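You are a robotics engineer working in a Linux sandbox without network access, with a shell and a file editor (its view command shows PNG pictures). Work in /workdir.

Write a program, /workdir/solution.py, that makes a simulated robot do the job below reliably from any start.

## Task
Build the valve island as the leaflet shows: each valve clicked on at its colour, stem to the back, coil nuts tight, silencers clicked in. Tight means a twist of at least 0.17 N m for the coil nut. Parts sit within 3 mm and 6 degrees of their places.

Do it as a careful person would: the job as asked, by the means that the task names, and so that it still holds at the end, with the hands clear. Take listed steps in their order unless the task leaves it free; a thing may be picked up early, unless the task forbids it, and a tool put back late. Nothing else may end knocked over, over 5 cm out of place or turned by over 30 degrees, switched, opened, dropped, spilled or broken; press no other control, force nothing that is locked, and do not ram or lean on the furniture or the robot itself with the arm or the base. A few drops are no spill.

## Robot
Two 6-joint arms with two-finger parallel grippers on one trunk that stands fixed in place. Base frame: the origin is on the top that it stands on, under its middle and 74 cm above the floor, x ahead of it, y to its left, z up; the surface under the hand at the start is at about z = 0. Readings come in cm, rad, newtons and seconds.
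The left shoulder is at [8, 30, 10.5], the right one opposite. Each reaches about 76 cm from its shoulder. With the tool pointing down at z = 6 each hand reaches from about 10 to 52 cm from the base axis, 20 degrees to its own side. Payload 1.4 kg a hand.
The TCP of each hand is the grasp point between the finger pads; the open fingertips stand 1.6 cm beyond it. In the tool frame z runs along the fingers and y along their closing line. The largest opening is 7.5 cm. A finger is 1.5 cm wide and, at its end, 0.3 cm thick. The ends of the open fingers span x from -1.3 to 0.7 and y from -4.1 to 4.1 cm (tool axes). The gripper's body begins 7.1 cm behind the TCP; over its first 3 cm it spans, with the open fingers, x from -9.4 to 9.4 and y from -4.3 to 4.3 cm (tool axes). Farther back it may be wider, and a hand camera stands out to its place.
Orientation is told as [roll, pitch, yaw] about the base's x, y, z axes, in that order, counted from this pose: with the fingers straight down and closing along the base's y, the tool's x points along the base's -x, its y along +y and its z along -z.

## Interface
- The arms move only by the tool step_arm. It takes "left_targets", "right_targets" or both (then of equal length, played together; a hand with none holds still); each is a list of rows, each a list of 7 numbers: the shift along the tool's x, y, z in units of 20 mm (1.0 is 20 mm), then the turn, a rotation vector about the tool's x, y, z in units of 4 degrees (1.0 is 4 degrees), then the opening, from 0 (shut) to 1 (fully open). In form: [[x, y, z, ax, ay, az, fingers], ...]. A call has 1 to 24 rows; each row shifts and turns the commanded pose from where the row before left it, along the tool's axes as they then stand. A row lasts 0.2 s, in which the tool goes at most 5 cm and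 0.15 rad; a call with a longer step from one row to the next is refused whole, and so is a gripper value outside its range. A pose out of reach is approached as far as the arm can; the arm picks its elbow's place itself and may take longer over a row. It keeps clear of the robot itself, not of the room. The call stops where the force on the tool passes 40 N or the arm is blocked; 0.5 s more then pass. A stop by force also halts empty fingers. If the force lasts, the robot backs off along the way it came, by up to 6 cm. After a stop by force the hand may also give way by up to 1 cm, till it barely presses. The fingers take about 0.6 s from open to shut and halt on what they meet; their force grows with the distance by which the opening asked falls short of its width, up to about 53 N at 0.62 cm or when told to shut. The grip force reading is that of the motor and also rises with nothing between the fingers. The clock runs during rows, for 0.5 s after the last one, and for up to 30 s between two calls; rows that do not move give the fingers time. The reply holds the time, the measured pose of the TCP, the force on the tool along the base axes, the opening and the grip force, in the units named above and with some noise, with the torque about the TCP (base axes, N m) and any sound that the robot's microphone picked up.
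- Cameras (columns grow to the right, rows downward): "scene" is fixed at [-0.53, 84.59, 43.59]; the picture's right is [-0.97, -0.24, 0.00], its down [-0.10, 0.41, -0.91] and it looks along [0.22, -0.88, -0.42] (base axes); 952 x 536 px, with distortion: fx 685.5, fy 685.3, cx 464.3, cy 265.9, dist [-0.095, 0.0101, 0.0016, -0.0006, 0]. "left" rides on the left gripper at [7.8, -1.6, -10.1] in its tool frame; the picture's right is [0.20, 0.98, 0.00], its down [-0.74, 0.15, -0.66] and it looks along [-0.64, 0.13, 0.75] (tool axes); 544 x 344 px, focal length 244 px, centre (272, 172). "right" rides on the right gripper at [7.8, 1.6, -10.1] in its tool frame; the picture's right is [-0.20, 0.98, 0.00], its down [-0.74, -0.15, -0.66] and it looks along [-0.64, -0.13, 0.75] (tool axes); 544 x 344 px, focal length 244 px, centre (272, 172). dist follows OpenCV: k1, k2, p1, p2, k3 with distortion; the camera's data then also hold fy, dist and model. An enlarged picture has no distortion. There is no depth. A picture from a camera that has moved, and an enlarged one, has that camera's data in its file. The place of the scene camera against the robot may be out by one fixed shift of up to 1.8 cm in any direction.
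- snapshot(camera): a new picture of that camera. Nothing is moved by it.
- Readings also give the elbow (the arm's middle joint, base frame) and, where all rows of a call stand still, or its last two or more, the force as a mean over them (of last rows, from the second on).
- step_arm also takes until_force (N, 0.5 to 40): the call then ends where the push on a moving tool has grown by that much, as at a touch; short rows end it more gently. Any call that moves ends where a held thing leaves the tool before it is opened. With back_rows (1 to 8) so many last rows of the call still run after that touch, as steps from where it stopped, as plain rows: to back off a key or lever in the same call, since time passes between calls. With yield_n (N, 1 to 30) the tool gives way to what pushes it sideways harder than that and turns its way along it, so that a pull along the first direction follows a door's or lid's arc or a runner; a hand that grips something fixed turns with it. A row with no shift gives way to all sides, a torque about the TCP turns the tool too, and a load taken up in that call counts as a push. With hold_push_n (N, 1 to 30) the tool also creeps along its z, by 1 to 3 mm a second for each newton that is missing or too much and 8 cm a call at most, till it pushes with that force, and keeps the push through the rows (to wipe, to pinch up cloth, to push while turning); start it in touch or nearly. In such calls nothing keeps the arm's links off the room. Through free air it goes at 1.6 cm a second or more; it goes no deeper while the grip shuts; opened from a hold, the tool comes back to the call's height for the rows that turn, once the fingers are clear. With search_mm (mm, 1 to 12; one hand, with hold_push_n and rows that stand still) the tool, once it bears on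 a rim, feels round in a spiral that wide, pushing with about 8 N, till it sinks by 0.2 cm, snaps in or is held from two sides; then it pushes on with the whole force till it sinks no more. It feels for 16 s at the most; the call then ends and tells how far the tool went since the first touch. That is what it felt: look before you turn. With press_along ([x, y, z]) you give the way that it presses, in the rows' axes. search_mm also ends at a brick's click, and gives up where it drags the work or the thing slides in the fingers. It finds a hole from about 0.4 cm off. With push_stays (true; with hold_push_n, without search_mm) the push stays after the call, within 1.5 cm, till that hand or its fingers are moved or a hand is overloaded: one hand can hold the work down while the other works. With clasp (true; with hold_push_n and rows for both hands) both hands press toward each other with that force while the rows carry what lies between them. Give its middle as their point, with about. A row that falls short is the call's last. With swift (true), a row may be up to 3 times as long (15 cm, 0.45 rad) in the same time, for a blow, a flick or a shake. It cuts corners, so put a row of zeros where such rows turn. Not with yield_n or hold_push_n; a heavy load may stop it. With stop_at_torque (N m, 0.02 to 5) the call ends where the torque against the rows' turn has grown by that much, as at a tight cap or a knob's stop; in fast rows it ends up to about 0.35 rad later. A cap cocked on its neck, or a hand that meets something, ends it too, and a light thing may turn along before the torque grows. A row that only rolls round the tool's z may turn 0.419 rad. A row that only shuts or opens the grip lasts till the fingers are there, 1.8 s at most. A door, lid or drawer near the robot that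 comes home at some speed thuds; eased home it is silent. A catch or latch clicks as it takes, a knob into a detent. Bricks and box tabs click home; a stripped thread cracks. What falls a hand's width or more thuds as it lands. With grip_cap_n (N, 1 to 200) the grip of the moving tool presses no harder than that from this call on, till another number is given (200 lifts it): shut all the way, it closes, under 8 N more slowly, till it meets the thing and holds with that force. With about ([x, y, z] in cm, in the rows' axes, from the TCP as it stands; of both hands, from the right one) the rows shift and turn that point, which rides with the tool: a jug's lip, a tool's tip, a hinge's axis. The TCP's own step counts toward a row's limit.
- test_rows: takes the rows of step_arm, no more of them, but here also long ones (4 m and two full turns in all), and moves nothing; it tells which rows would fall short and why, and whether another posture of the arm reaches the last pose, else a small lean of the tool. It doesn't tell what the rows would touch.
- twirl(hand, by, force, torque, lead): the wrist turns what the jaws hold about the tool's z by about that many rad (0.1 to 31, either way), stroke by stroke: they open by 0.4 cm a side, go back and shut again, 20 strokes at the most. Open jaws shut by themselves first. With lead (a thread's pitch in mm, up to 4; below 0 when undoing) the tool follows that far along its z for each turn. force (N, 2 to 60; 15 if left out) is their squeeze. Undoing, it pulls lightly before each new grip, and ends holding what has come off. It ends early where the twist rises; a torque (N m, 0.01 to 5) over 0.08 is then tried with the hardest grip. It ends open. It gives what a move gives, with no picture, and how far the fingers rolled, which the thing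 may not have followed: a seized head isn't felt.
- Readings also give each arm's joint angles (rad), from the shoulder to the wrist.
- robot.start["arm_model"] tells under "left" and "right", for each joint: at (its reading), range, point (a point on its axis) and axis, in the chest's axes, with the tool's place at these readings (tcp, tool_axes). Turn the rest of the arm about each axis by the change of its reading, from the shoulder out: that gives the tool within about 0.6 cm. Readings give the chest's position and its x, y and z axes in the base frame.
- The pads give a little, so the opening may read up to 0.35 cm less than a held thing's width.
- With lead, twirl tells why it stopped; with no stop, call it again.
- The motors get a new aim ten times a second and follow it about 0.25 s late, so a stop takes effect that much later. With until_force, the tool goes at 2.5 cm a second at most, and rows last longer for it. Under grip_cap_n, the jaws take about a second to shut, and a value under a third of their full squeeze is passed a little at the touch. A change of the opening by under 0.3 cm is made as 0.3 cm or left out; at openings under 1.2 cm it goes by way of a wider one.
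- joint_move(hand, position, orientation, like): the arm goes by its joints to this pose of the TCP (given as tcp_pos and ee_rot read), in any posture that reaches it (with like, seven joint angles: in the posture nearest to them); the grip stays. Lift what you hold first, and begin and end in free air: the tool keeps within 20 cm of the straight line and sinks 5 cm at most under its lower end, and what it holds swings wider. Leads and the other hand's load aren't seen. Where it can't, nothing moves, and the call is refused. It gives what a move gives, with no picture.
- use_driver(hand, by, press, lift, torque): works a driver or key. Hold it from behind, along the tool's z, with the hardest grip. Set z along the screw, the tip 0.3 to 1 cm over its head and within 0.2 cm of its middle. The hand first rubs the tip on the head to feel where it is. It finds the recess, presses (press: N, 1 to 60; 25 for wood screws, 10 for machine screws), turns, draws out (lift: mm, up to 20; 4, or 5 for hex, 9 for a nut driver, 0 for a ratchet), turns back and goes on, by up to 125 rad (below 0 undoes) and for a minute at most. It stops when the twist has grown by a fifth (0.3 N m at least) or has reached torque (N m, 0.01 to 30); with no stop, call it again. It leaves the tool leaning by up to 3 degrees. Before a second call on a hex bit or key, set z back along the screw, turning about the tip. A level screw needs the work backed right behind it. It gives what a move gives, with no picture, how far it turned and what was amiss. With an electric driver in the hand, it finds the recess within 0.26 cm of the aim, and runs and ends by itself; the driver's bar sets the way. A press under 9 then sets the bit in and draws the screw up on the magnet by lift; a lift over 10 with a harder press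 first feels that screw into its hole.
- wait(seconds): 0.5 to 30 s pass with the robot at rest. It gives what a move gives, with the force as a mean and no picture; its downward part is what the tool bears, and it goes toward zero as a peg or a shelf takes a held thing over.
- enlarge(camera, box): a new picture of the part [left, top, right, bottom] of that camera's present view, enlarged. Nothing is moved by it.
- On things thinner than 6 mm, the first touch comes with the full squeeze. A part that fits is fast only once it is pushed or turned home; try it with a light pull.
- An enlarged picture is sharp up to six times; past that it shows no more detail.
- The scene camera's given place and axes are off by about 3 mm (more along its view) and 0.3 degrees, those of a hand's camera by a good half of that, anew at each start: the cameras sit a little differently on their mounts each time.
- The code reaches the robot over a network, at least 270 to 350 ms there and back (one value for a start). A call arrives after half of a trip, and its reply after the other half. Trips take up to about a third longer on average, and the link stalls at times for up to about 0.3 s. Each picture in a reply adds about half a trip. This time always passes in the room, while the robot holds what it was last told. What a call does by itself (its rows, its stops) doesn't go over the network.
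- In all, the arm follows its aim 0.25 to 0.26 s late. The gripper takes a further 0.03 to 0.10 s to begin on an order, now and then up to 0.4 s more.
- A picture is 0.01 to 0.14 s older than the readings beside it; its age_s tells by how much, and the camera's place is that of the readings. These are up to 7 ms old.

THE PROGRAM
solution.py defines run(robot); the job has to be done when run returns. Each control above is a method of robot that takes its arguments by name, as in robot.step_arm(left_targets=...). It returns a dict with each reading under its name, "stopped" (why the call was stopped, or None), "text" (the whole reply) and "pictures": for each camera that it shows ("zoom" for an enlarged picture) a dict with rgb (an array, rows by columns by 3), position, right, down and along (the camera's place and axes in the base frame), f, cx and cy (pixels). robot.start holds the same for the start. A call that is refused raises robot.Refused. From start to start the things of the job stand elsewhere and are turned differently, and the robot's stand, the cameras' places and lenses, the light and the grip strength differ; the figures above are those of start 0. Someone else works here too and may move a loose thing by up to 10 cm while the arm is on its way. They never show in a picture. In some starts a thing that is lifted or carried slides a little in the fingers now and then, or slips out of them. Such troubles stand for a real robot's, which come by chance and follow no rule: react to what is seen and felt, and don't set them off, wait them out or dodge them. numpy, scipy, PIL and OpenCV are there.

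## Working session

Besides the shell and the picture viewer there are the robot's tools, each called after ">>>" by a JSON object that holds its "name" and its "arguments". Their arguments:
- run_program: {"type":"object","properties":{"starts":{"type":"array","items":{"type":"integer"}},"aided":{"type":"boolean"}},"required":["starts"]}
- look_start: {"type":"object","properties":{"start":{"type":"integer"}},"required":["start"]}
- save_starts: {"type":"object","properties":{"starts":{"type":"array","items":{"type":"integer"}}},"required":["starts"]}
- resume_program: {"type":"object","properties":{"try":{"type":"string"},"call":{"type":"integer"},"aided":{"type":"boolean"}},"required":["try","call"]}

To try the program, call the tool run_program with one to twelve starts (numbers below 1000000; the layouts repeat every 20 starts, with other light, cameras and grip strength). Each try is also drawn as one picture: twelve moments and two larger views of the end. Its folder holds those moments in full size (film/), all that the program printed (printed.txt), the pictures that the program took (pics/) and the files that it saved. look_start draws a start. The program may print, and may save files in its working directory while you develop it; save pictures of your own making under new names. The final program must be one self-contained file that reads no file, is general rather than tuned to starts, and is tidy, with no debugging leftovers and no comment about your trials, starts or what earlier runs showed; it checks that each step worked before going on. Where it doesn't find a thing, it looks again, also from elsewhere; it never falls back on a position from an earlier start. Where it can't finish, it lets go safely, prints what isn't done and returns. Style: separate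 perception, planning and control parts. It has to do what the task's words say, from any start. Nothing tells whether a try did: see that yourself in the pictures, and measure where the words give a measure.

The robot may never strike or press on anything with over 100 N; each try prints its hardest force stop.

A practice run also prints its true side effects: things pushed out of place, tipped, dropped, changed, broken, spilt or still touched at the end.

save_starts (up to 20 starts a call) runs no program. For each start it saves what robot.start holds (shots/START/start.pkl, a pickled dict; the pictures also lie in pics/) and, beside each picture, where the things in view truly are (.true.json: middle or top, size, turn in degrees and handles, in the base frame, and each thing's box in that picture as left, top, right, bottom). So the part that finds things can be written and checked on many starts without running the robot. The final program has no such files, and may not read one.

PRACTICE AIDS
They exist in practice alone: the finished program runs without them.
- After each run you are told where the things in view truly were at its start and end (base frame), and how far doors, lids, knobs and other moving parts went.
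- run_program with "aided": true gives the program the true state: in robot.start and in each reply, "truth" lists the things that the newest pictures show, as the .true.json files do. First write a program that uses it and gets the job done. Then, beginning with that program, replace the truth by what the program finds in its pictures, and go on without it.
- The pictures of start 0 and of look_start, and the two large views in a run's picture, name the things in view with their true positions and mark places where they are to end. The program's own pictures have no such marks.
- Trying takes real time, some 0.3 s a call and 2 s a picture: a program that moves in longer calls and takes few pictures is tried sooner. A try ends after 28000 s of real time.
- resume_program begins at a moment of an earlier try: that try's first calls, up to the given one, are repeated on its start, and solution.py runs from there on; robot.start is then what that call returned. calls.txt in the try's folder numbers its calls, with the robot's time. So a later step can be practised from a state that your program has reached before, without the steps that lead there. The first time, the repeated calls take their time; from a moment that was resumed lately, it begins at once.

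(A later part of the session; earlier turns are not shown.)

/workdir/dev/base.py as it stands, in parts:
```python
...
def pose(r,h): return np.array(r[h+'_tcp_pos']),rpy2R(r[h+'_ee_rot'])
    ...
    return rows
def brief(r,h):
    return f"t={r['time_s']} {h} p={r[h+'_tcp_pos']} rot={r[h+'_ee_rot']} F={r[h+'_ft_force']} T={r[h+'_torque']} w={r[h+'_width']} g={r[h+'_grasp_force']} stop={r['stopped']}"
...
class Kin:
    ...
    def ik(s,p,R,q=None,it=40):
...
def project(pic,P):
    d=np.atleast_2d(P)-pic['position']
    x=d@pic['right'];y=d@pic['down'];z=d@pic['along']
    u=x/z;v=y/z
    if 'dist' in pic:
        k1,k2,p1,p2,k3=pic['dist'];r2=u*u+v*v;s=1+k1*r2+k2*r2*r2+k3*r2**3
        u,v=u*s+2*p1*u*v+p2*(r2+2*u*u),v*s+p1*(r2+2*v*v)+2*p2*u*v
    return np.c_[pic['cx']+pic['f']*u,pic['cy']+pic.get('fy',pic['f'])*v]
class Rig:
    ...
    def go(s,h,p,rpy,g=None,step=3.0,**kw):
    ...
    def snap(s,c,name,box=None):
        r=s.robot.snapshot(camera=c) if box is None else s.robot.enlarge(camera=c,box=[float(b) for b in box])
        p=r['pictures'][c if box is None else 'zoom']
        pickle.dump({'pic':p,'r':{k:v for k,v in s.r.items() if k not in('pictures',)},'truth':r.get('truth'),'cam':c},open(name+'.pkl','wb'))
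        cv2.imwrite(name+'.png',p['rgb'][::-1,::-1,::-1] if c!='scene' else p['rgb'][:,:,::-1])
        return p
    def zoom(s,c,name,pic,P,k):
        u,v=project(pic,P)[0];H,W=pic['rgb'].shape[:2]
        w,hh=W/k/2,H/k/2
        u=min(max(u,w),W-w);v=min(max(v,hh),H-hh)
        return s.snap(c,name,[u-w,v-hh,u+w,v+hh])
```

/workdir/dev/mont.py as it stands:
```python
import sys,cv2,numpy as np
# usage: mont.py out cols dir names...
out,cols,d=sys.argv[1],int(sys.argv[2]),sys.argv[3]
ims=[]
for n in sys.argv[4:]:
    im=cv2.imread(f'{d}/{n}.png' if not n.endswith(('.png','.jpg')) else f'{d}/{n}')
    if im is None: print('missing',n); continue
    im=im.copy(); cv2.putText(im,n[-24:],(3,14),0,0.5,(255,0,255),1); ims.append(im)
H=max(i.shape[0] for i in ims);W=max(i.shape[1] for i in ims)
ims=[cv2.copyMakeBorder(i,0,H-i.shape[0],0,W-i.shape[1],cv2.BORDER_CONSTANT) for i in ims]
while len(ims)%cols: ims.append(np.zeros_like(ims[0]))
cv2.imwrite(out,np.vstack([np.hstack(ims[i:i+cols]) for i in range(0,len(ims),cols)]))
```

>>> {"name": "run_program", "arguments": {"starts": [4,24], "aided": true}}

```text
start 4: the program ran to its end; ended at 260 s after 185 calls; force stops 0; side effects: none; picture: runs/006_start4/film.png
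truly, at the start (base frame, cm): black gasket middle [48.2, 8.8, 1.6], turned -90.0 degrees; solenoid coil middle [20.8, -19.3, 1.4], turned -161.0 degrees; black gasket middle [48.2, 2.8, 1.6], turned -90.0 degrees; solenoid coil middle [32.8, -20.3, 1.4], turned 30.0 degrees; black gasket middle [48.2, -3.2, 1.6], turned -90.0 degrees; solenoid coil middle [42.1, -26.4, 1.4], turned 125.0 degrees; red valve middle [38.4, -4.1, 1.6], turned -153.0 degrees; coil nut middle [34.0, 13.5, 0.7], turned -25.0 degrees; yellow valve middle [40.3, 11.3, 3.4], turned -63.0 degrees; coil nut middle [28.4, 18.7, 0.7], turned -129.0 degrees; blue valve middle [38.9, 4.5, 3.4], turned -88.0 degrees; coil nut middle [43.9, 28.0, 0.7], turned 165.0 degrees; silencer middle [48.2, -9.2, 2.9], turned -90.0 degrees; silencer middle [49.1, -22.2, 0.9], turned 90.0 degrees; valve ball middle [43.7, 36.0, 2.1], turned -90.0 degrees; valve ball middle [43.7, 40.4, 2.1], turned -90.0 degrees
truly, at the end (base frame, cm): black gasket middle [48.2, 8.8, 1.6], turned -90.0 degrees; solenoid coil middle [20.8, -19.3, 1.4], turned -161.0 degrees; black gasket middle [48.2, 2.8, 1.6], turned -90.0 degrees; solenoid coil middle [32.8, -20.3, 1.4], turned 30.0 degrees; black gasket middle [48.2, -3.2, 1.6], turned -90.0 degrees; solenoid coil middle [42.1, -26.4, 1.4], turned 125.0 degrees; red valve middle [38.4, -4.1, 1.6], turned -153.0 degrees; coil nut middle [34.0, 13.5, 0.7], turned -25.0 degrees; yellow valve middle [40.3, 11.3, 3.4], turned -63.0 degrees; coil nut middle [28.4, 18.7, 0.7], turned -129.0 degrees; blue valve middle [38.9, 4.5, 3.4], turned -88.0 degrees; coil nut middle [43.9, 28.0, 0.7], turned 165.0 degrees; silencer middle [48.2, -9.2, 2.9], turned -90.0 degrees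; silencer middle [49.1, -22.2, 0.9], turned 90.0 degrees; new element middle [25.7, -39.0, 1.7], turned -90.0 degrees; valve head body middle [29.9, 45.0, 3.3], turned -90.0 degrees
 0.0, -0.07] w=7.5 g=0.0 stop=None []
go [19.9  -9.17 10.55] [ 0.015 -0.471  0.367] t=196.6 right p=[20.22, -8.53, 10.86] rot=[0.03, -0.473, 0.4] F=[1.6, 2.8, 2.0] T=[0.07, 0.01, 0.04] w=7.5 g=0.0 stop=None []
go [28.57 -4.95  9.48] [-0.149 -0.196  1.943] t=201.8 right p=[28.47, -4.93, 9.52] rot=[-0.162, -0.195, 1.916] F=[-2.1, -2.6, -1.7] T=[0.03, -0.06, 0.0] w=7.5 g=0.1 stop=None []
go [28.13 -8.25  9.42] [0.268 0.117 0.125] t=207.7 right p=[28.51, -8.3, 9.53] rot=[0.26, 0.094, 0.145] F=[1.4, 1.7, 1.0] T=[-0.07, -0.05, 0.01] w=7.5 g=0.0 stop=None []
go [26.26 -9.45 13.63] [-0.136 -0.124  1.64 ] t=213.2 right p=[26.24, -9.32, 13.55] rot=[-0.114, -0.124, 1.621] F=[3.5, 2.3, 2.4] T=[0.0, 0.12, -0.02] w=7.5 g=0.1 stop=None []
go [19.71 -7.2  10.22] [-0.255 -0.415  0.407] t=218.1 right p=[19.78, -6.77, 10.75] rot=[-0.225, -0.421, 0.419] F=[0.4, -0.9, 1.4] T=[0.05, 0.06, 0.0] w=7.5 g=0.1 stop=None []
go [29.24 -2.83 10.06] [ 0.181  0.309 -0.118] t=222.4 right p=[29.63, -3.12, 9.85] rot=[0.171, 0.262, -0.11] F=[-4.1, -2.4, -1.3] T=[-0.04, -0.04, 0.0] w=7.5 g=0.1 stop=None []
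go [22.2  -6.63 11.59] [-0.186 -0.218  0.2  ] t=226.4 right p=[21.8, -6.3, 11.44] rot=[-0.176, -0.178, 0.21] F=[1.9, 3.6, 1.8] T=[-0.01, 0.03, 0.02] w=7.5 g=0.1 stop=None []
go [ 25.96 -17.85   9.8 ] [ 0.202 -0.531  1.154] t=231.1 right p=[26.37, -18.16, 9.87] rot=[0.176, -0.509, 1.119] F=[-1.6, -0.2, -0.7] T=[-0.02, -0.06, 0.0] w=7.5 g=0.1 stop=None []
go [26.56 -5.48 10.7 ] [ 0.054 -0.08  -0.575] t=236.7 right p=[26.45, -5.56, 10.83] rot=[0.066, -0.073, -0.555] F=[-2.5, -2.9, -2.9] T=[0.08, -0.01, 0.02] w=7.5 g=0.1 stop=None []
go [27.59  1.6  11.39] [ 0.093  0.141 -0.261] t=240.1 right p=[28.39, 1.55, 11.31] rot=[0.104, 0.103, -0.297] F=[-2.1, -2.8, -1.7] T=[-0.03, -0.04, -0.05] w=7.5 g=0.1 stop=None []
go [ 30.33 -11.82  10.92] [-0.019 -0.27   1.997] t=246.4 right p=[30.36, -11.93, 10.66] rot=[0.005, -0.25, 1.957] F=[2.3, 2.2, 1.0] T=[-0.06, 0.01, -0.04] w=7.5 g=0.1 stop=None []
go [ 30.79 -10.    10.78] [ 0.152 -0.167  1.898] t=249.6 right p=[31.18, -9.53, 10.65] rot=[0.122, -0.194, 1.916] F=[-2.9, -2.0, -2.1] T=[0.07, 0.02, 0.01] w=7.5 g=0.0 stop=None []
go [24.84 -5.39 11.11] [ 0.292 -0.098 -0.262] t=255.8 right p=[24.83, -5.52, 10.98] rot=[0.281, -0.086, -0.227] F=[3.2, 1.5, 1.4] T=[0.0, 0.07, 0.02] w=7.5 g=0.0 stop=None []
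go [ 28 -25  12] [0. 0. 0.] t=259.9 right p=[27.93, -24.56, 12.14] rot=[0.012, -0.01, -0.03] F=[-2.9, -0.2, -1.9] T=[0.07, -0.03, 0.03] w=7.5 g=0.1 stop=None []

start 24: the program ran to its end; ended at 259 s after 185 calls; force stops 0; side effects: none; picture: runs/006_start24/film.png
truly, at the start (base frame, cm): black gasket middle [48.2, 8.8, 1.6], turned -90.0 degrees; solenoid coil middle [20.8, -19.3, 1.4], turned -161.0 degrees; black gasket middle [48.2, 2.8, 1.6], turned -90.0 degrees; solenoid coil middle [32.8, -20.3, 1.4], turned 30.0 degrees; black gasket middle [48.2, -3.2, 1.6], turned -90.0 degrees; solenoid coil middle [42.1, -26.4, 1.4], turned 125.0 degrees; red valve middle [38.4, -4.1, 1.6], turned -153.0 degrees; yellow valve middle [40.3, 11.3, 3.4], turned -63.0 degrees; blue valve middle [38.9, 4.5, 3.4], turned -88.0 degrees; coil nut middle [43.9, 28.0, 0.7], turned 165.0 degrees; silencer middle [48.2, -9.2, 2.9], turned -90.0 degrees; silencer middle [49.1, -22.2, 0.9], turned 90.0 degrees; valve ball middle [43.7, 36.0, 2.1], turned -90.0 degrees; valve ball middle [43.7, 40.4, 2.1], turned -90.0 degrees; red gasket middle [43.7, 45.4, 1.6], turned -90.0 degrees; new element middle [25.7, -39.0, 1.7], turned -90.0 degrees
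truly, at the end (base frame, cm): black gasket middle [48.2, 8.8, 1.6], turned -90.0 degrees; solenoid coil middle [20.8, -19.3, 1.4], turned -161.0 degrees; black gasket middle [48.2, 2.8, 1.6], turned -90.0 degrees; solenoid coil middle [32.8, -20.3, 1.4], turned 30.0 degrees; black gasket middle [48.2, -3.2, 1.6], turned -90.0 degrees; solenoid coil middle [42.1, -26.4, 1.4], turned 125.0 degrees; red valve middle [38.4, -4.1, 1.6], turned -153.0 degrees; coil nut middle [34.0, 13.5, 0.7], turned -25.0 degrees; yellow valve middle [40.3, 11.3, 3.4], turned -63.0 degrees; coil nut middle [28.4, 18.7, 0.7], turned -129.0 degrees; blue valve middle [38.9, 4.5, 3.4], turned -88.0 degrees; coil nut middle [43.9, 28.0, 0.7], turned 165.0 degrees; silencer middle [48.2, -9.2, 2.9], turned -90.0 degrees; silencer middle [49.1, -22.2, 0.9], turned 90.0 degrees; new element middle [25.7, -39.0, 1.7], turned -90.0 degrees; valve ball middle [43.7, 36.0, 2.1], turned -90.0 degrees
0.0 stop=None []
go [19.9  -9.17 10.55] [ 0.015 -0.471  0.367] t=195.8 right p=[20.2, -8.49, 10.73] rot=[0.028, -0.475, 0.398] F=[2.5, 2.6, 0.9] T=[0.06, 0.02, 0.03] w=7.51 g=0.1 stop=None []
go [28.57 -4.95  9.48] [-0.149 -0.196  1.943] t=200.8 right p=[28.63, -5.12, 9.42] rot=[-0.162, -0.194, 1.917] F=[-2.9, -3.1, -2.0] T=[-0.05, -0.07, 0.0] w=7.51 g=0.2 stop=None []
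go [28.13 -8.25  9.42] [0.268 0.117 0.125] t=206.6 right p=[28.75, -8.31, 9.56] rot=[0.258, 0.084, 0.157] F=[0.6, 1.7, 0.9] T=[-0.02, -0.05, 0.07] w=7.51 g=0.1 stop=None []
go [26.26 -9.45 13.63] [-0.136 -0.124  1.64 ] t=211.9 right p=[26.17, -9.4, 13.58] rot=[-0.11, -0.12, 1.606] F=[1.9, 2.2, 2.0] T=[-0.01, 0.06, -0.03] w=7.51 g=0.0 stop=None []
go [19.71 -7.2  10.22] [-0.255 -0.415  0.407] t=216.7 right p=[19.79, -6.77, 10.79] rot=[-0.23, -0.417, 0.433] F=[0.4, -1.3, 0.5] T=[0.05, 0.04, 0.03] w=7.51 g=0.1 stop=None []
go [29.24 -2.83 10.06] [ 0.181  0.309 -0.118] t=221.0 right p=[29.63, -3.23, 9.91] rot=[0.173, 0.264, -0.113] F=[-4.9, -2.5, -2.0] T=[0.01, -0.05, 0.05] w=7.51 g=0.0 stop=None []
go [22.2  -6.63 11.59] [-0.186 -0.218  0.2  ] t=224.9 right p=[21.96, -6.22, 11.41] rot=[-0.175, -0.182, 0.204] F=[2.4, 3.5, 2.5] T=[0.0, 0.05, 0.02] w=7.51 g=0.0 stop=None []
go [ 25.96 -17.85   9.8 ] [ 0.202 -0.531  1.154] t=229.6 right p=[26.31, -18.05, 10.02] rot=[0.171, -0.516, 1.122] F=[-0.4, 1.0, -0.3] T=[-0.05, -0.01, -0.07] w=7.51 g=0.1 stop=None []
go [26.56 -5.48 10.7 ] [ 0.054 -0.08  -0.575] t=235.3 right p=[26.44, -5.5, 10.85] rot=[0.065, -0.075, -0.555] F=[-2.4, -3.1, -1.5] T=[0.07, 0.02, 0.05] w=7.51 g=0.0 stop=None []
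go [27.59  1.6  11.39] [ 0.093  0.141 -0.261] t=238.7 right p=[28.15, 1.43, 11.29] rot=[0.094, 0.114, -0.286] F=[-3.5, -3.6, -1.8] T=[0.0, -0.06, -0.08] w=7.51 g=0.0 stop=None []
go [ 30.33 -11.82  10.92] [-0.019 -0.27   1.997] t=245.0 right p=[30.3, -11.95, 10.7] rot=[0.002, -0.246, 1.958] F=[3.2, 2.4, 0.3] T=[-0.01, -0.05, -0.03] w=7.51 g=0.2 stop=None []
go [ 30.79 -10.    10.78] [ 0.152 -0.167  1.898] t=248.1 right p=[30.99, -9.69, 10.67] rot=[0.122, -0.19, 1.917] F=[-2.3, -2.3, -3.2] T=[0.09, -0.03, 0.01] w=7.51 g=0.1 stop=None []
go [24.84 -5.39 11.11] [ 0.292 -0.098 -0.262] t=254.4 right p=[24.82, -5.63, 10.99] rot=[0.281, -0.086, -0.227] F=[3.0, 1.8, 1.1] T=[0.0, 0.07, -0.01] w=7.51 g=0.1 stop=None []
go [ 28 -25  12] [0. 0. 0.] t=258.5 right p=[27.92, -24.66, 11.87] rot=[0.016, -0.007, -0.03] F=[-3.9, -0.5, -2.1] T=[0.06, -0.01, -0.03] w=7.51 g=0.1 stop=None []
```

```bash
cd /workdir; cut -c1-200 runs/006_start4/printed.txt | head -14; python3 dev/mont.py v/a.png 3 runs 006_start4/l00 006_start4/l12 006_start4/r20 006_start24/l00 006_start24/l15 006_start24/r02
```

```text
go [28 25 12] [0. 0. 0.] t=2.3 left p=[28.3, 25.05, 11.99] rot=[-0.01, 0.005, -0.017] F=[2.5, 0.0, 1.9] T=[-0.05, -0.05, -0.01] w=7.5 g=0.0 stop=None []
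go [26.82  1.98 10.24] [ 0.013  0.027 -0.039] t=4.7 left p=[26.98, 2.08, 10.27] rot=[0.0, 0.016, -0.056] F=[-3.3, 2.7, -2.0] T=[-0.03, -0.08, -0.06] w=7.5 g=0.0 stop=None []
go [26.3  -3.32 10.47] [-0.005 -0.022  0.016] t=7.8 left p=[26.16, -3.55, 10.92] rot=[-0.028, -0.025, -0.009] F=[-2.8, 4.3, -2.1] T=[-0.04, -0.01, -0.05] w=7.5 g=0.0 stop=None []
go [25.49 -5.54 11.98] [-0.049 -0.015  0.02 ] t=10.7 left p=[25.75, -5.56, 12.42] rot=[-0.063, -0.038, 0.005] F=[-3.1, 4.3, -1.9] T=[0.0, -0.06, -0.06] w=7.5 g=0.1 stop=None []
go [24.74  0.36 13.48] [ 0.008  0.002 -0.009] t=14.0 left p=[24.79, -0.23, 13.1] rot=[0.005, 0.005, 0.002] F=[2.7, -4.1, 1.9] T=[-0.06, 0.01, 0.03] w=7.5 g=0.1 stop=None []
go [23.96 -2.24 13.68] [ 0.008 -0.049  0.023] t=17.1 left p=[23.66, -2.09, 13.98] rot=[-0.013, -0.044, 0.003] F=[-3.0, 4.4, -2.0] T=[-0.02, 0.05, -0.04] w=7.5 g=0.1 stop=None []
go [25.46  2.6  12.14] [-0.044 -0.01   0.027] t=20.2 left p=[25.43, 2.9, 11.78] rot=[-0.007, -0.002, 0.053] F=[2.5, -3.0, 0.6] T=[0.03, 0.02, 0.08] w=7.5 g=0.0 stop=None []
go [26.97 -4.68  9.96] [ 0.02   0.027 -0.036] t=23.6 left p=[27.15, -4.74, 10.11] rot=[-0.002, 0.009, -0.043] F=[-3.2, 3.9, -2.5] T=[-0.02, 0.0, -0.06] w=7.5 g=0.0 stop=None []
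go [24.66 -0.76 13.16] [ 0.026 -0.02   0.01 ] t=26.8 left p=[24.97, -1.11, 13.25] rot=[0.012, -0.012, 0.0] F=[3.4, -2.1, 2.8] T=[-0.06, -0.06, -0.03] w=7.5 g=0.1 stop=None []
go [20.91  3.02  9.29] [-0.145 -0.519 -0.068] t=30.7 left p=[20.63, 3.16, 9.04] rot=[-0.119, -0.487, -0.093] F=[1.4, -3.8, 2.0] T=[0.07, 0.07, -0.05] w=7.5 g=0.1 stop=None []
go [25.34 -0.39  9.95] [-0.047 -0.186  0.265] t=34.2 left p=[25.83, -0.56, 10.14] rot=[-0.07, -0.22, 0.249] F=[-2.0, 2.7, -1.5] T=[0.03, -0.04, -0.06] w=7.5 g=0.0 stop=None []
go [25.53  3.52 10.49] [ 0.251  0.057 -1.374] t=39.5 left p=[25.31, 3.31, 10.31] rot=[0.236, 0.051, -1.337] F=[0.9, -3.0, 1.1] T=[-0.04, 0.07, 0.05] w=7.5 g=0.1 stop=None []
go [25.87 -5.   10.81] [-0.172 -0.063  0.4  ] t=45.1 left p=[25.76, -4.68, 10.03] rot=[-0.135, -0.068, 0.355] F=[3.2, -5.0, 1.3] T=[0.1, 0.02, -0.05] w=7.5 g=0.0 stop=None []
go [26.16  5.   11.04] [-0.065 -0.393 -1.307] t=50.7 left p=[26.22, 4.82, 10.79] rot=[-0.07, -0.379, -1.271] F=[2.4, -3.0, 0.8] T=[0.0, -0.05, 0.08] w=7.5 g=0.0 stop=None []
```

View /workdir/v/a.png

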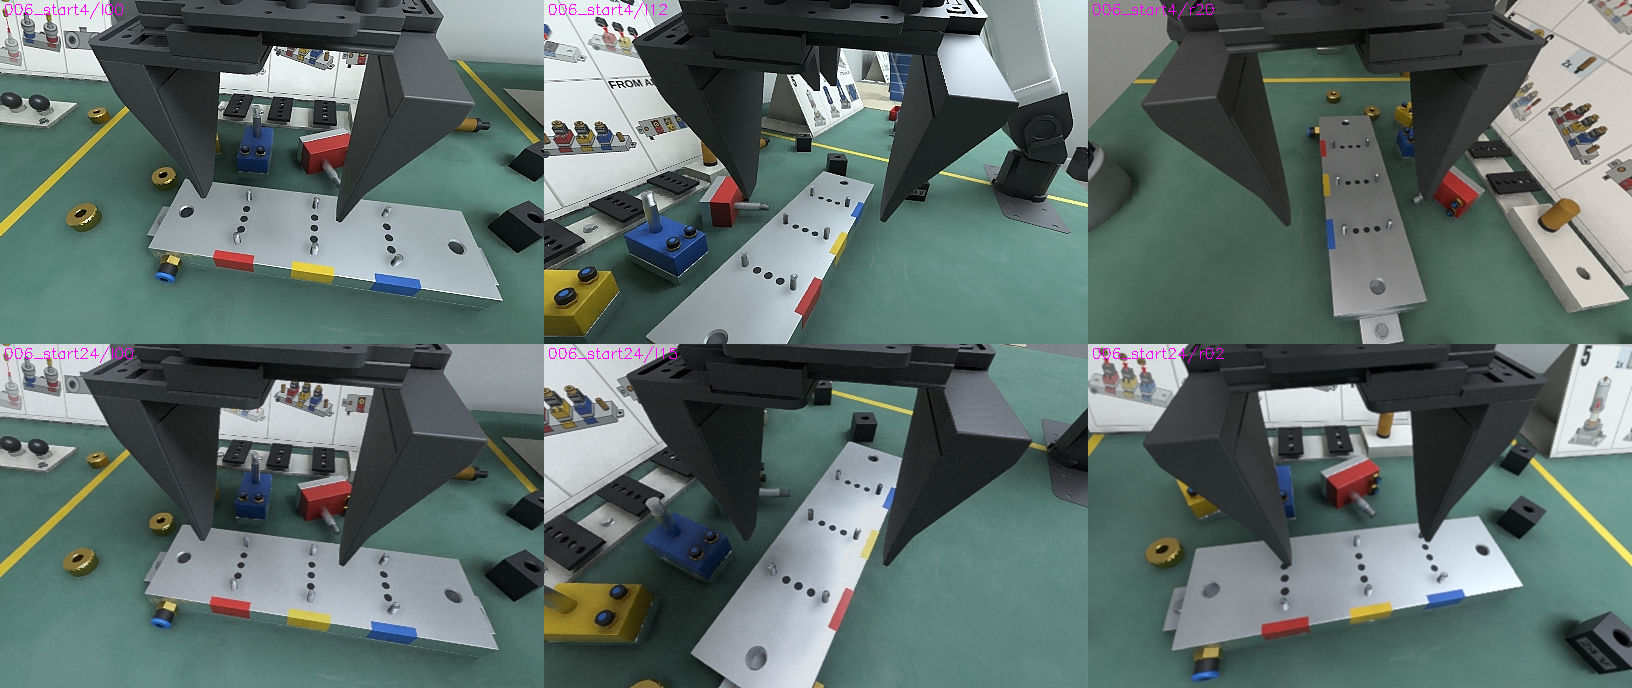

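```bash
cd /workdir; sed -i "s/^def brief/import builtins\n_LOG=None\ndef print(*a):\n    global _LOG\n    if _LOG is None: _LOG=open('log.txt','w') if 'run' in globals() else False\n    builtins.print(*a,file=_LOG or None,flush=True)\ndef brief/" dev/base.py; cat dev/base.py > solution.py; cat >> solution.py <<'EOF'
def run(robot):
    G=Rig(robot);h='left'
    sc=robot.start['pictures']['scene']
    K=Kin(robot.start['arm_model'][h])
    P=np.array([28,36,14.])
    G.go(h,[30,32,13],[0,0,0])
    v=sc['position']-P;v/=np.linalg.norm(v)
    z=np.array([0,0,-1.]);z-=v*(v@z);z/=np.linalg.norm(z)
    Ry=np.c_[np.cross(v,z),v,z]      # tool y at the camera
    Rx=np.c_[v,np.cross(z,v),z]      # tool x at the camera
    for n,R in(('y',Ry),('x',Rx)):
        print(K.ik(P,R))
        G.go(h,P,R,g=1)
        for g in(1,0):
            G.r=robot.step_arm(left_targets=[[0,0,0,0,0,0,g]]*4)
            G.zoom('scene','G%s%d'%(n,g),sc,P-8*R[:,2],2.0)
    for i,g in enumerate((1,.75,.5,.3,.15,0)):
        G.r=robot.step_arm(left_targets=[[0,0,0,0,0,0,g]]*4,right_targets=[[0,0,0,0,0,0,g]]*4)
        print(brief(G.r,h))
        G.snap('left','FL%d'%i);G.snap('right','FR%d'%i)
        G.snap('left','ZL%d'%i,[136,80,408,252])
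EOF
```

```text
(no output)
```

>>> {"name": "run_program", "arguments": {"starts": [0]}}

```text
start 0: the program ran to its end; ended at 36 s after 35 calls; force stops 0; side effects: none; picture: runs/007_start0/film.png
truly, at the start (base frame, cm): black gasket middle [43.2, 23.8, 1.6], turned -90.0 degrees; solenoid coil middle [15.9, -12.4, 1.4], turned -139.0 degrees; black gasket middle [43.2, 17.8, 1.6], turned -90.0 degrees; black gasket middle [43.2, 11.8, 1.6], turned -90.0 degrees; solenoid coil middle [29.4, -5.6, 1.4], turned -143.0 degrees; red valve middle [33.6, 9.7, 1.6], turned -39.0 degrees; coil nut middle [17.9, 30.4, 0.7], turned 109.0 degrees; yellow valve middle [32.9, 33.0, 3.4], turned -93.0 degrees; coil nut middle [13.6, 20.4, 0.7], turned -145.0 degrees; blue valve middle [32.9, 25.1, 1.6], turned 129.0 degrees; coil nut middle [31.5, 40.2, 0.7], turned -71.0 degrees; silencer middle [43.2, 5.8, 2.9], turned -90.0 degrees; silencer middle [43.2, 0.8, 2.9], turned -90.0 degrees; baffle nut middle [20.7, -37.0, 9.4], turned -90.0 degrees; filter bowl middle [20.7, -37.0, 8.2], turned -90.0 degrees; bowl guard middle [20.7, -37.0, 7.7], turned -90.0 degrees
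truly, at the end (base frame, cm): black gasket middle [43.2, 23.8, 1.6], turned -90.0 degrees; black gasket middle [43.2, 17.8, 1.6], turned -90.0 degrees; black gasket middle [43.2, 11.8, 1.6], turned -90.0 degrees; solenoid coil middle [29.4, -5.6, 1.4], turned -143.0 degrees; red valve middle [33.6, 9.7, 1.6], turned -39.0 degrees; coil nut middle [17.9, 30.4, 0.7], turned 109.0 degrees; yellow valve middle [32.9, 33.0, 3.4], turned -93.0 degrees; coil nut middle [13.6, 20.4, 0.7], turned -145.0 degrees; blue valve middle [32.9, 25.1, 1.6], turned 129.0 degrees; coil nut middle [31.5, 40.2, 0.7], turned -71.0 degrees; silencer middle [43.2, 5.8, 2.9], turned -90.0 degrees; silencer middle [43.2, 0.8, 2.9], turned -90.0 degrees; bowl guard middle [20.7, -37.0, 7.7], turned -90.0 degrees; air filter leaflet middle [47.6, -39.0, 13.3], turned -90.0 degrees; valve ball middle [38.7, 51.0, 2.1], turned -90.0 degrees; valve ball middle [38.7, 55.4, 2.1], turned -90.0 degrees
```

```bash
cd /workdir; cut -c1-200 runs/007_start0/log.txt; cat > dev/g1.py <<'EOF'
from base import *
out=[]
for n in['Gy1','Gx1','Gx0']:
    d=pickle.load(open(f'../runs/007_start0/{n}.pkl','rb'));p=d['pic'];P,R=pose(d['r'],'left');p['position']=p['position']+[-0.68,-0.02,0.33]
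    a=0 if n[1]=='y' else 1
    s=26;U,V=np.meshgrid(np.arange(-12*s,12*s)/s,np.arange(-19*s,3*s)/s)
    X=P+U[...,None]*R[:,a]+V[...,None]*R[:,2]
    uv=project(p,X.reshape(-1,3)).reshape(*U.shape,2).astype(np.float32)-.5
    im=cv2.remap(p['rgb'],uv[...,0],uv[...,1],cv2.INTER_LINEAR)[:,:,::-1]
    im=(255*(im/255.)**.55).astype(np.uint8).copy()
    for k in range(-12,12,2):
        for j in range(-18,3,2): cv2.circle(im,((k+12)*s,(j+19)*s),1+(k==0 or j==0),(0,0,255),-1)
        cv2.putText(im,str(k),((k+12)*s,12),0,.4,(255,0,0),1)
    for j in range(-18,3,2): cv2.putText(im,str(j),(0,(j+19)*s),0,.4,(255,0,0),1)
    out.append(im)
cv2.imwrite('../v/a.png',np.hstack(out))
EOF
cd dev; python3 g1.py
```

```text
go [30 32 13] [0. 0. 0.] t=1.5 left p=[30.08, 31.72, 13.05] rot=[-0.009, 0.007, 0.012] F=[2.8, 0.9, 1.9] T=[-0.07, -0.03, 0.02] w=7.5 g=0.0 stop=None []
(array([-0.05237798,  0.16299867,  1.67334395,  1.54255362,  1.99622429,
        0.53007396]), True)
go [28. 36. 14.] [0.484 0.    0.531] t=3.5 left p=[27.84, 35.79, 13.68] rot=[0.452, 0.01, 0.51] F=[-5.0, 0.4, -1.1] T=[-0.06, -0.02, -0.03] w=7.5 g=0.1 stop=None []
(array([ 0.14346656,  0.13062074,  1.79839053,  1.5295106 ,  1.94250159,
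       -0.83629305]), True)
go [28. 36. 14.] [-0.     0.484 -1.04 ] t=11.8 left p=[28.28, 36.14, 13.82] rot=[0.021, 0.495, -0.999] F=[4.2, -0.3, 1.1] T=[0.12, -0.02, 0.04] w=7.48 g=0.1 stop=None []
t=18.5 left p=[28.27, 36.11, 13.79] rot=[0.004, 0.496, -1.033] F=[1.6, 0.3, 0.7] T=[0.01, -0.06, 0.0] w=7.48 g=0.0 stop=None
t=21.7 left p=[28.25, 36.1, 13.79] rot=[0.004, 0.496, -1.033] F=[3.0, -0.2, 0.2] T=[0.02, -0.03, -0.02] w=5.6 g=0.0 stop=None
t=25.0 left p=[28.24, 36.1, 13.79] rot=[0.004, 0.496, -1.033] F=[1.7, -0.2, -0.2] T=[0.05, 0.0, -0.06] w=3.78 g=0.1 stop=None
t=28.2 left p=[28.23, 36.09, 13.78] rot=[0.004, 0.496, -1.033] F=[1.7, 0.2, 0.8] T=[0.03, -0.01, 0.01] w=2.28 g=0.0 stop=None
t=31.5 left p=[28.23, 36.09, 13.78] rot=[0.004, 0.496, -1.033] F=[1.9, -0.3, -0.7] T=[0.06, -0.02, -0.01] w=1.08 g=0.1 stop=None
t=34.7 left p=[28.23, 36.09, 13.79] rot=[0.004, 0.496, -1.033] F=[2.1, 0.0, -0.1] T=[0.02, -0.02, -0.01] w=0.0 g=41.2 stop=None
```

View /workdir/v/a.png

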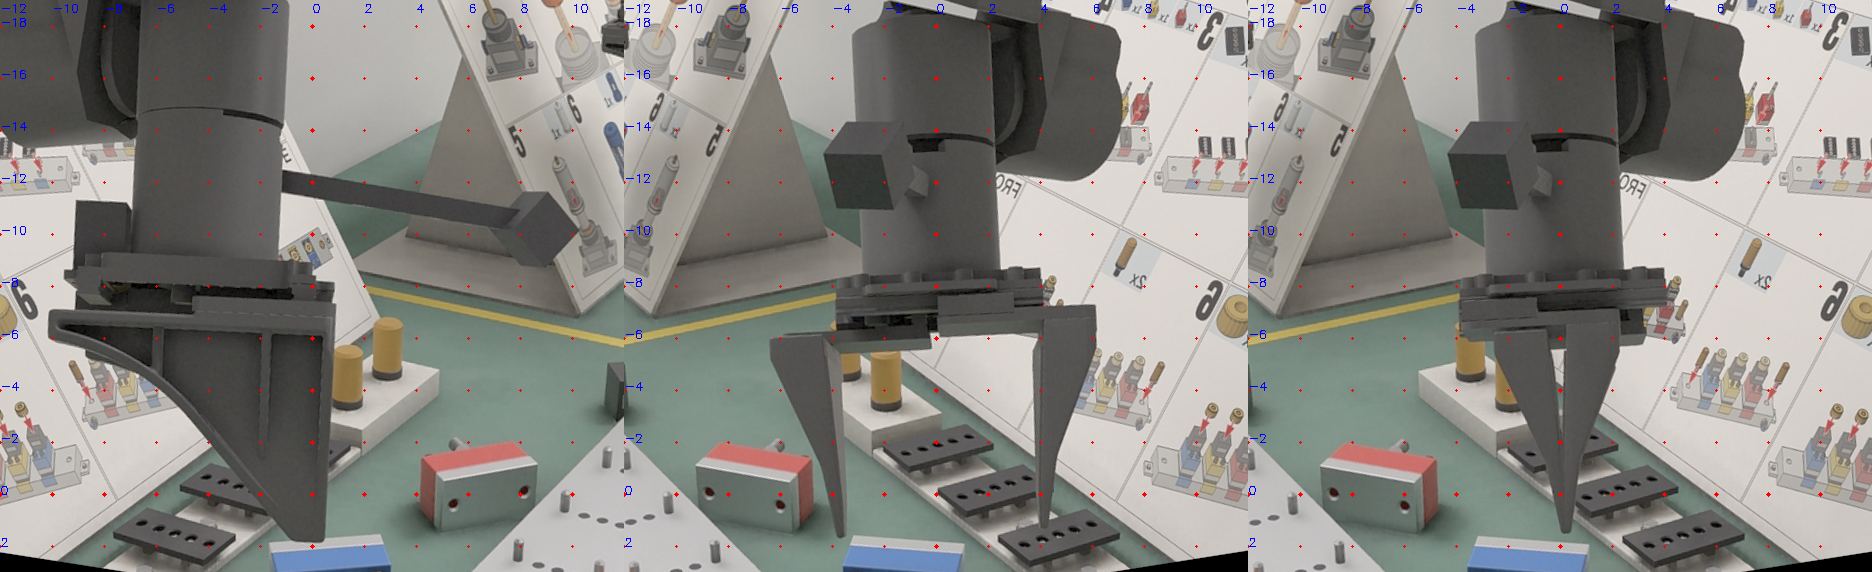

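```bash
cd /workdir; cat > dev/c1.py <<'EOF'
from base import *
for s in range(20):
    d=pickle.load(open(f'../shots/{s}/start.pkl','rb'));o=''
    for c in('left','right'):
        p=d['pictures'][c];im=p['rgb'].astype(np.float32);l=np.log(im+6);a=l[...,0]-l[...,1];b=l[...,1]-l[...,2];y=im.mean(2)
        mat=(a<-.15)&(b>-.1)&(b<.4)&(y>50);w=(y>170)&(y<240)&(abs(a)<.15)&(abs(b)<.2)
        fi=im[300:335,220:320].reshape(-1,3).mean(0)
        hp=y-cv2.GaussianBlur(y,(0,0),2)
        o+=f" | f={p['f']:.0f} mat a={np.median(a[mat]):.2f} b={np.median(b[mat]):.2f} y={np.median(y[mat]):.0f} white a={np.median(a[w]):.2f} b={np.median(b[w]):.2f} fing={fi.round().astype(int)} nz={1.48*np.median(abs(hp[mat])):.1f}"
    print(s,o)
EOF
cd dev; python3 c1.py; cd ..;  python3 dev/mont.py v/a.png 3 runs/007_start0 ZL0 ZL2 ZL5 FL1 FL3 FR4
```

```text
0  | f=244 mat a=-0.26 b=0.10 y=100 white a=0.02 b=0.03 fing=[54 54 54] nz=2.1 | f=244 mat a=-0.26 b=0.10 y=114 white a=0.02 b=0.03 fing=[64 63 61] nz=1.7
1  | f=244 mat a=-0.33 b=0.06 y=99 white a=-0.04 b=-0.01 fing=[45 48 49] nz=1.5 | f=244 mat a=-0.26 b=0.10 y=115 white a=0.04 b=0.04 fing=[47 46 46] nz=1.0
2  | f=244 mat a=-0.25 b=0.14 y=100 white a=0.04 b=0.06 fing=[47 47 44] nz=1.7 | f=244 mat a=-0.28 b=0.10 y=136 white a=0.00 b=0.04 fing=[65 67 68] nz=0.9
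3  | f=244 mat a=-0.33 b=0.09 y=114 white a=-0.04 b=0.02 fing=[50 54 55] nz=1.2 | f=244 mat a=-0.23 b=0.12 y=132 white a=0.04 b=0.06 fing=[78 76 73] nz=0.7
4  | f=244 mat a=-0.33 b=0.09 y=93 white a=-0.04 b=0.01 fing=[44 49 49] nz=0.8 | f=244 mat a=-0.28 b=0.12 y=93 white a=0.01 b=0.04 fing=[42 43 42] nz=1.0
5  | f=244 mat a=-0.27 b=0.14 y=93 white a=0.01 b=0.06 fing=[50 51 49] nz=1.4 | f=244 mat a=-0.27 b=0.12 y=98 white a=0.02 b=0.05 fing=[47 48 47] nz=1.4
6  | f=244 mat a=-0.24 b=0.13 y=101 white a=0.04 b=0.05 fing=[49 48 46] nz=1.9 | f=244 mat a=-0.26 b=0.10 y=108 white a=0.02 b=0.03 fing=[45 46 45] nz=2.2
7  | f=244 mat a=-0.23 b=0.16 y=107 white a=0.05 b=0.09 fing=[51 49 45] nz=0.8 | f=244 mat a=-0.27 b=0.14 y=111 white a=0.01 b=0.07 fing=[49 51 48] nz=1.0
8  | f=244 mat a=-0.27 b=0.10 y=81 white a=0.02 b=0.01 fing=[30 30 30] nz=1.5 | f=244 mat a=-0.30 b=0.09 y=130 white a=-0.01 b=0.02 fing=[44 46 46] nz=1.4
9  | f=244 mat a=-0.25 b=0.15 y=102 white a=0.03 b=0.08 fing=[45 45 42] nz=1.8 | f=244 mat a=-0.27 b=0.13 y=116 white a=0.02 b=0.06 fing=[54 56 54] nz=0.7
10  | f=244 mat a=-0.28 b=0.11 y=130 white a=0.01 b=0.05 fing=[74 75 74] nz=1.4 | f=244 mat a=-0.26 b=0.09 y=112 white a=0.02 b=0.02 fing=[52 52 53] nz=1.1
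11  | f=244 mat a=-0.28 b=0.11 y=111 white a=0.01 b=0.04 fing=[51 53 52] nz=2.5 | f=244 mat a=-0.30 b=0.12 y=86 white a=-0.01 b=0.05 fing=[58 61 59] nz=1.0
12  | f=244 mat a=-0.29 b=0.08 y=109 white a=0.00 b=0.01 fing=[48 50 51] nz=1.7 | f=244 mat a=-0.33 b=0.04 y=126 white a=-0.04 b=-0.02 fing=[56 61 66] nz=1.1
13  | f=244 mat a=-0.26 b=0.11 y=81 white a=0.02 b=0.01 fing=[40 40 40] nz=1.9 | f=244 mat a=-0.27 b=0.09 y=112 white a=0.02 b=0.02 fing=[47 48 48] nz=1.0
14  | f=244 mat a=-0.31 b=0.06 y=90 white a=-0.02 b=-0.01 fing=[50 53 57] nz=0.9 | f=244 mat a=-0.33 b=0.01 y=142 white a=-0.04 b=-0.04 fing=[55 60 66] nz=1.2
15  | f=244 mat a=-0.25 b=0.17 y=91 white a=0.03 b=0.07 fing=[40 40 36] nz=0.9 | f=244 mat a=-0.27 b=0.16 y=108 white a=0.01 b=0.08 fing=[46 46 43] nz=0.9
16  | f=244 mat a=-0.26 b=0.14 y=106 white a=0.03 b=0.07 fing=[53 53 51] nz=1.7 | f=244 mat a=-0.29 b=0.11 y=115 white a=-0.00 b=0.03 fing=[59 60 61] nz=2.0
17  | f=244 mat a=-0.29 b=0.12 y=105 white a=0.00 b=0.05 fing=[42 44 42] nz=1.6 | f=244 mat a=-0.29 b=0.15 y=122 white a=-0.01 b=0.06 fing=[52 54 50] nz=0.9
18  | f=244 mat a=-0.32 b=0.10 y=93 white a=-0.02 b=0.02 fing=[52 55 53] nz=1.4 | f=244 mat a=-0.32 b=0.07 y=147 white a=-0.04 b=0.01 fing=[66 71 73] nz=0.9
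19  | f=244 mat a=-0.27 b=0.10 y=110 white a=0.02 b=0.03 fing=[56 57 56] nz=1.1 | f=244 mat a=-0.35 b=0.04 y=116 white a=-0.06 b=-0.02 fing=[46 52 54] nz=1.3
```

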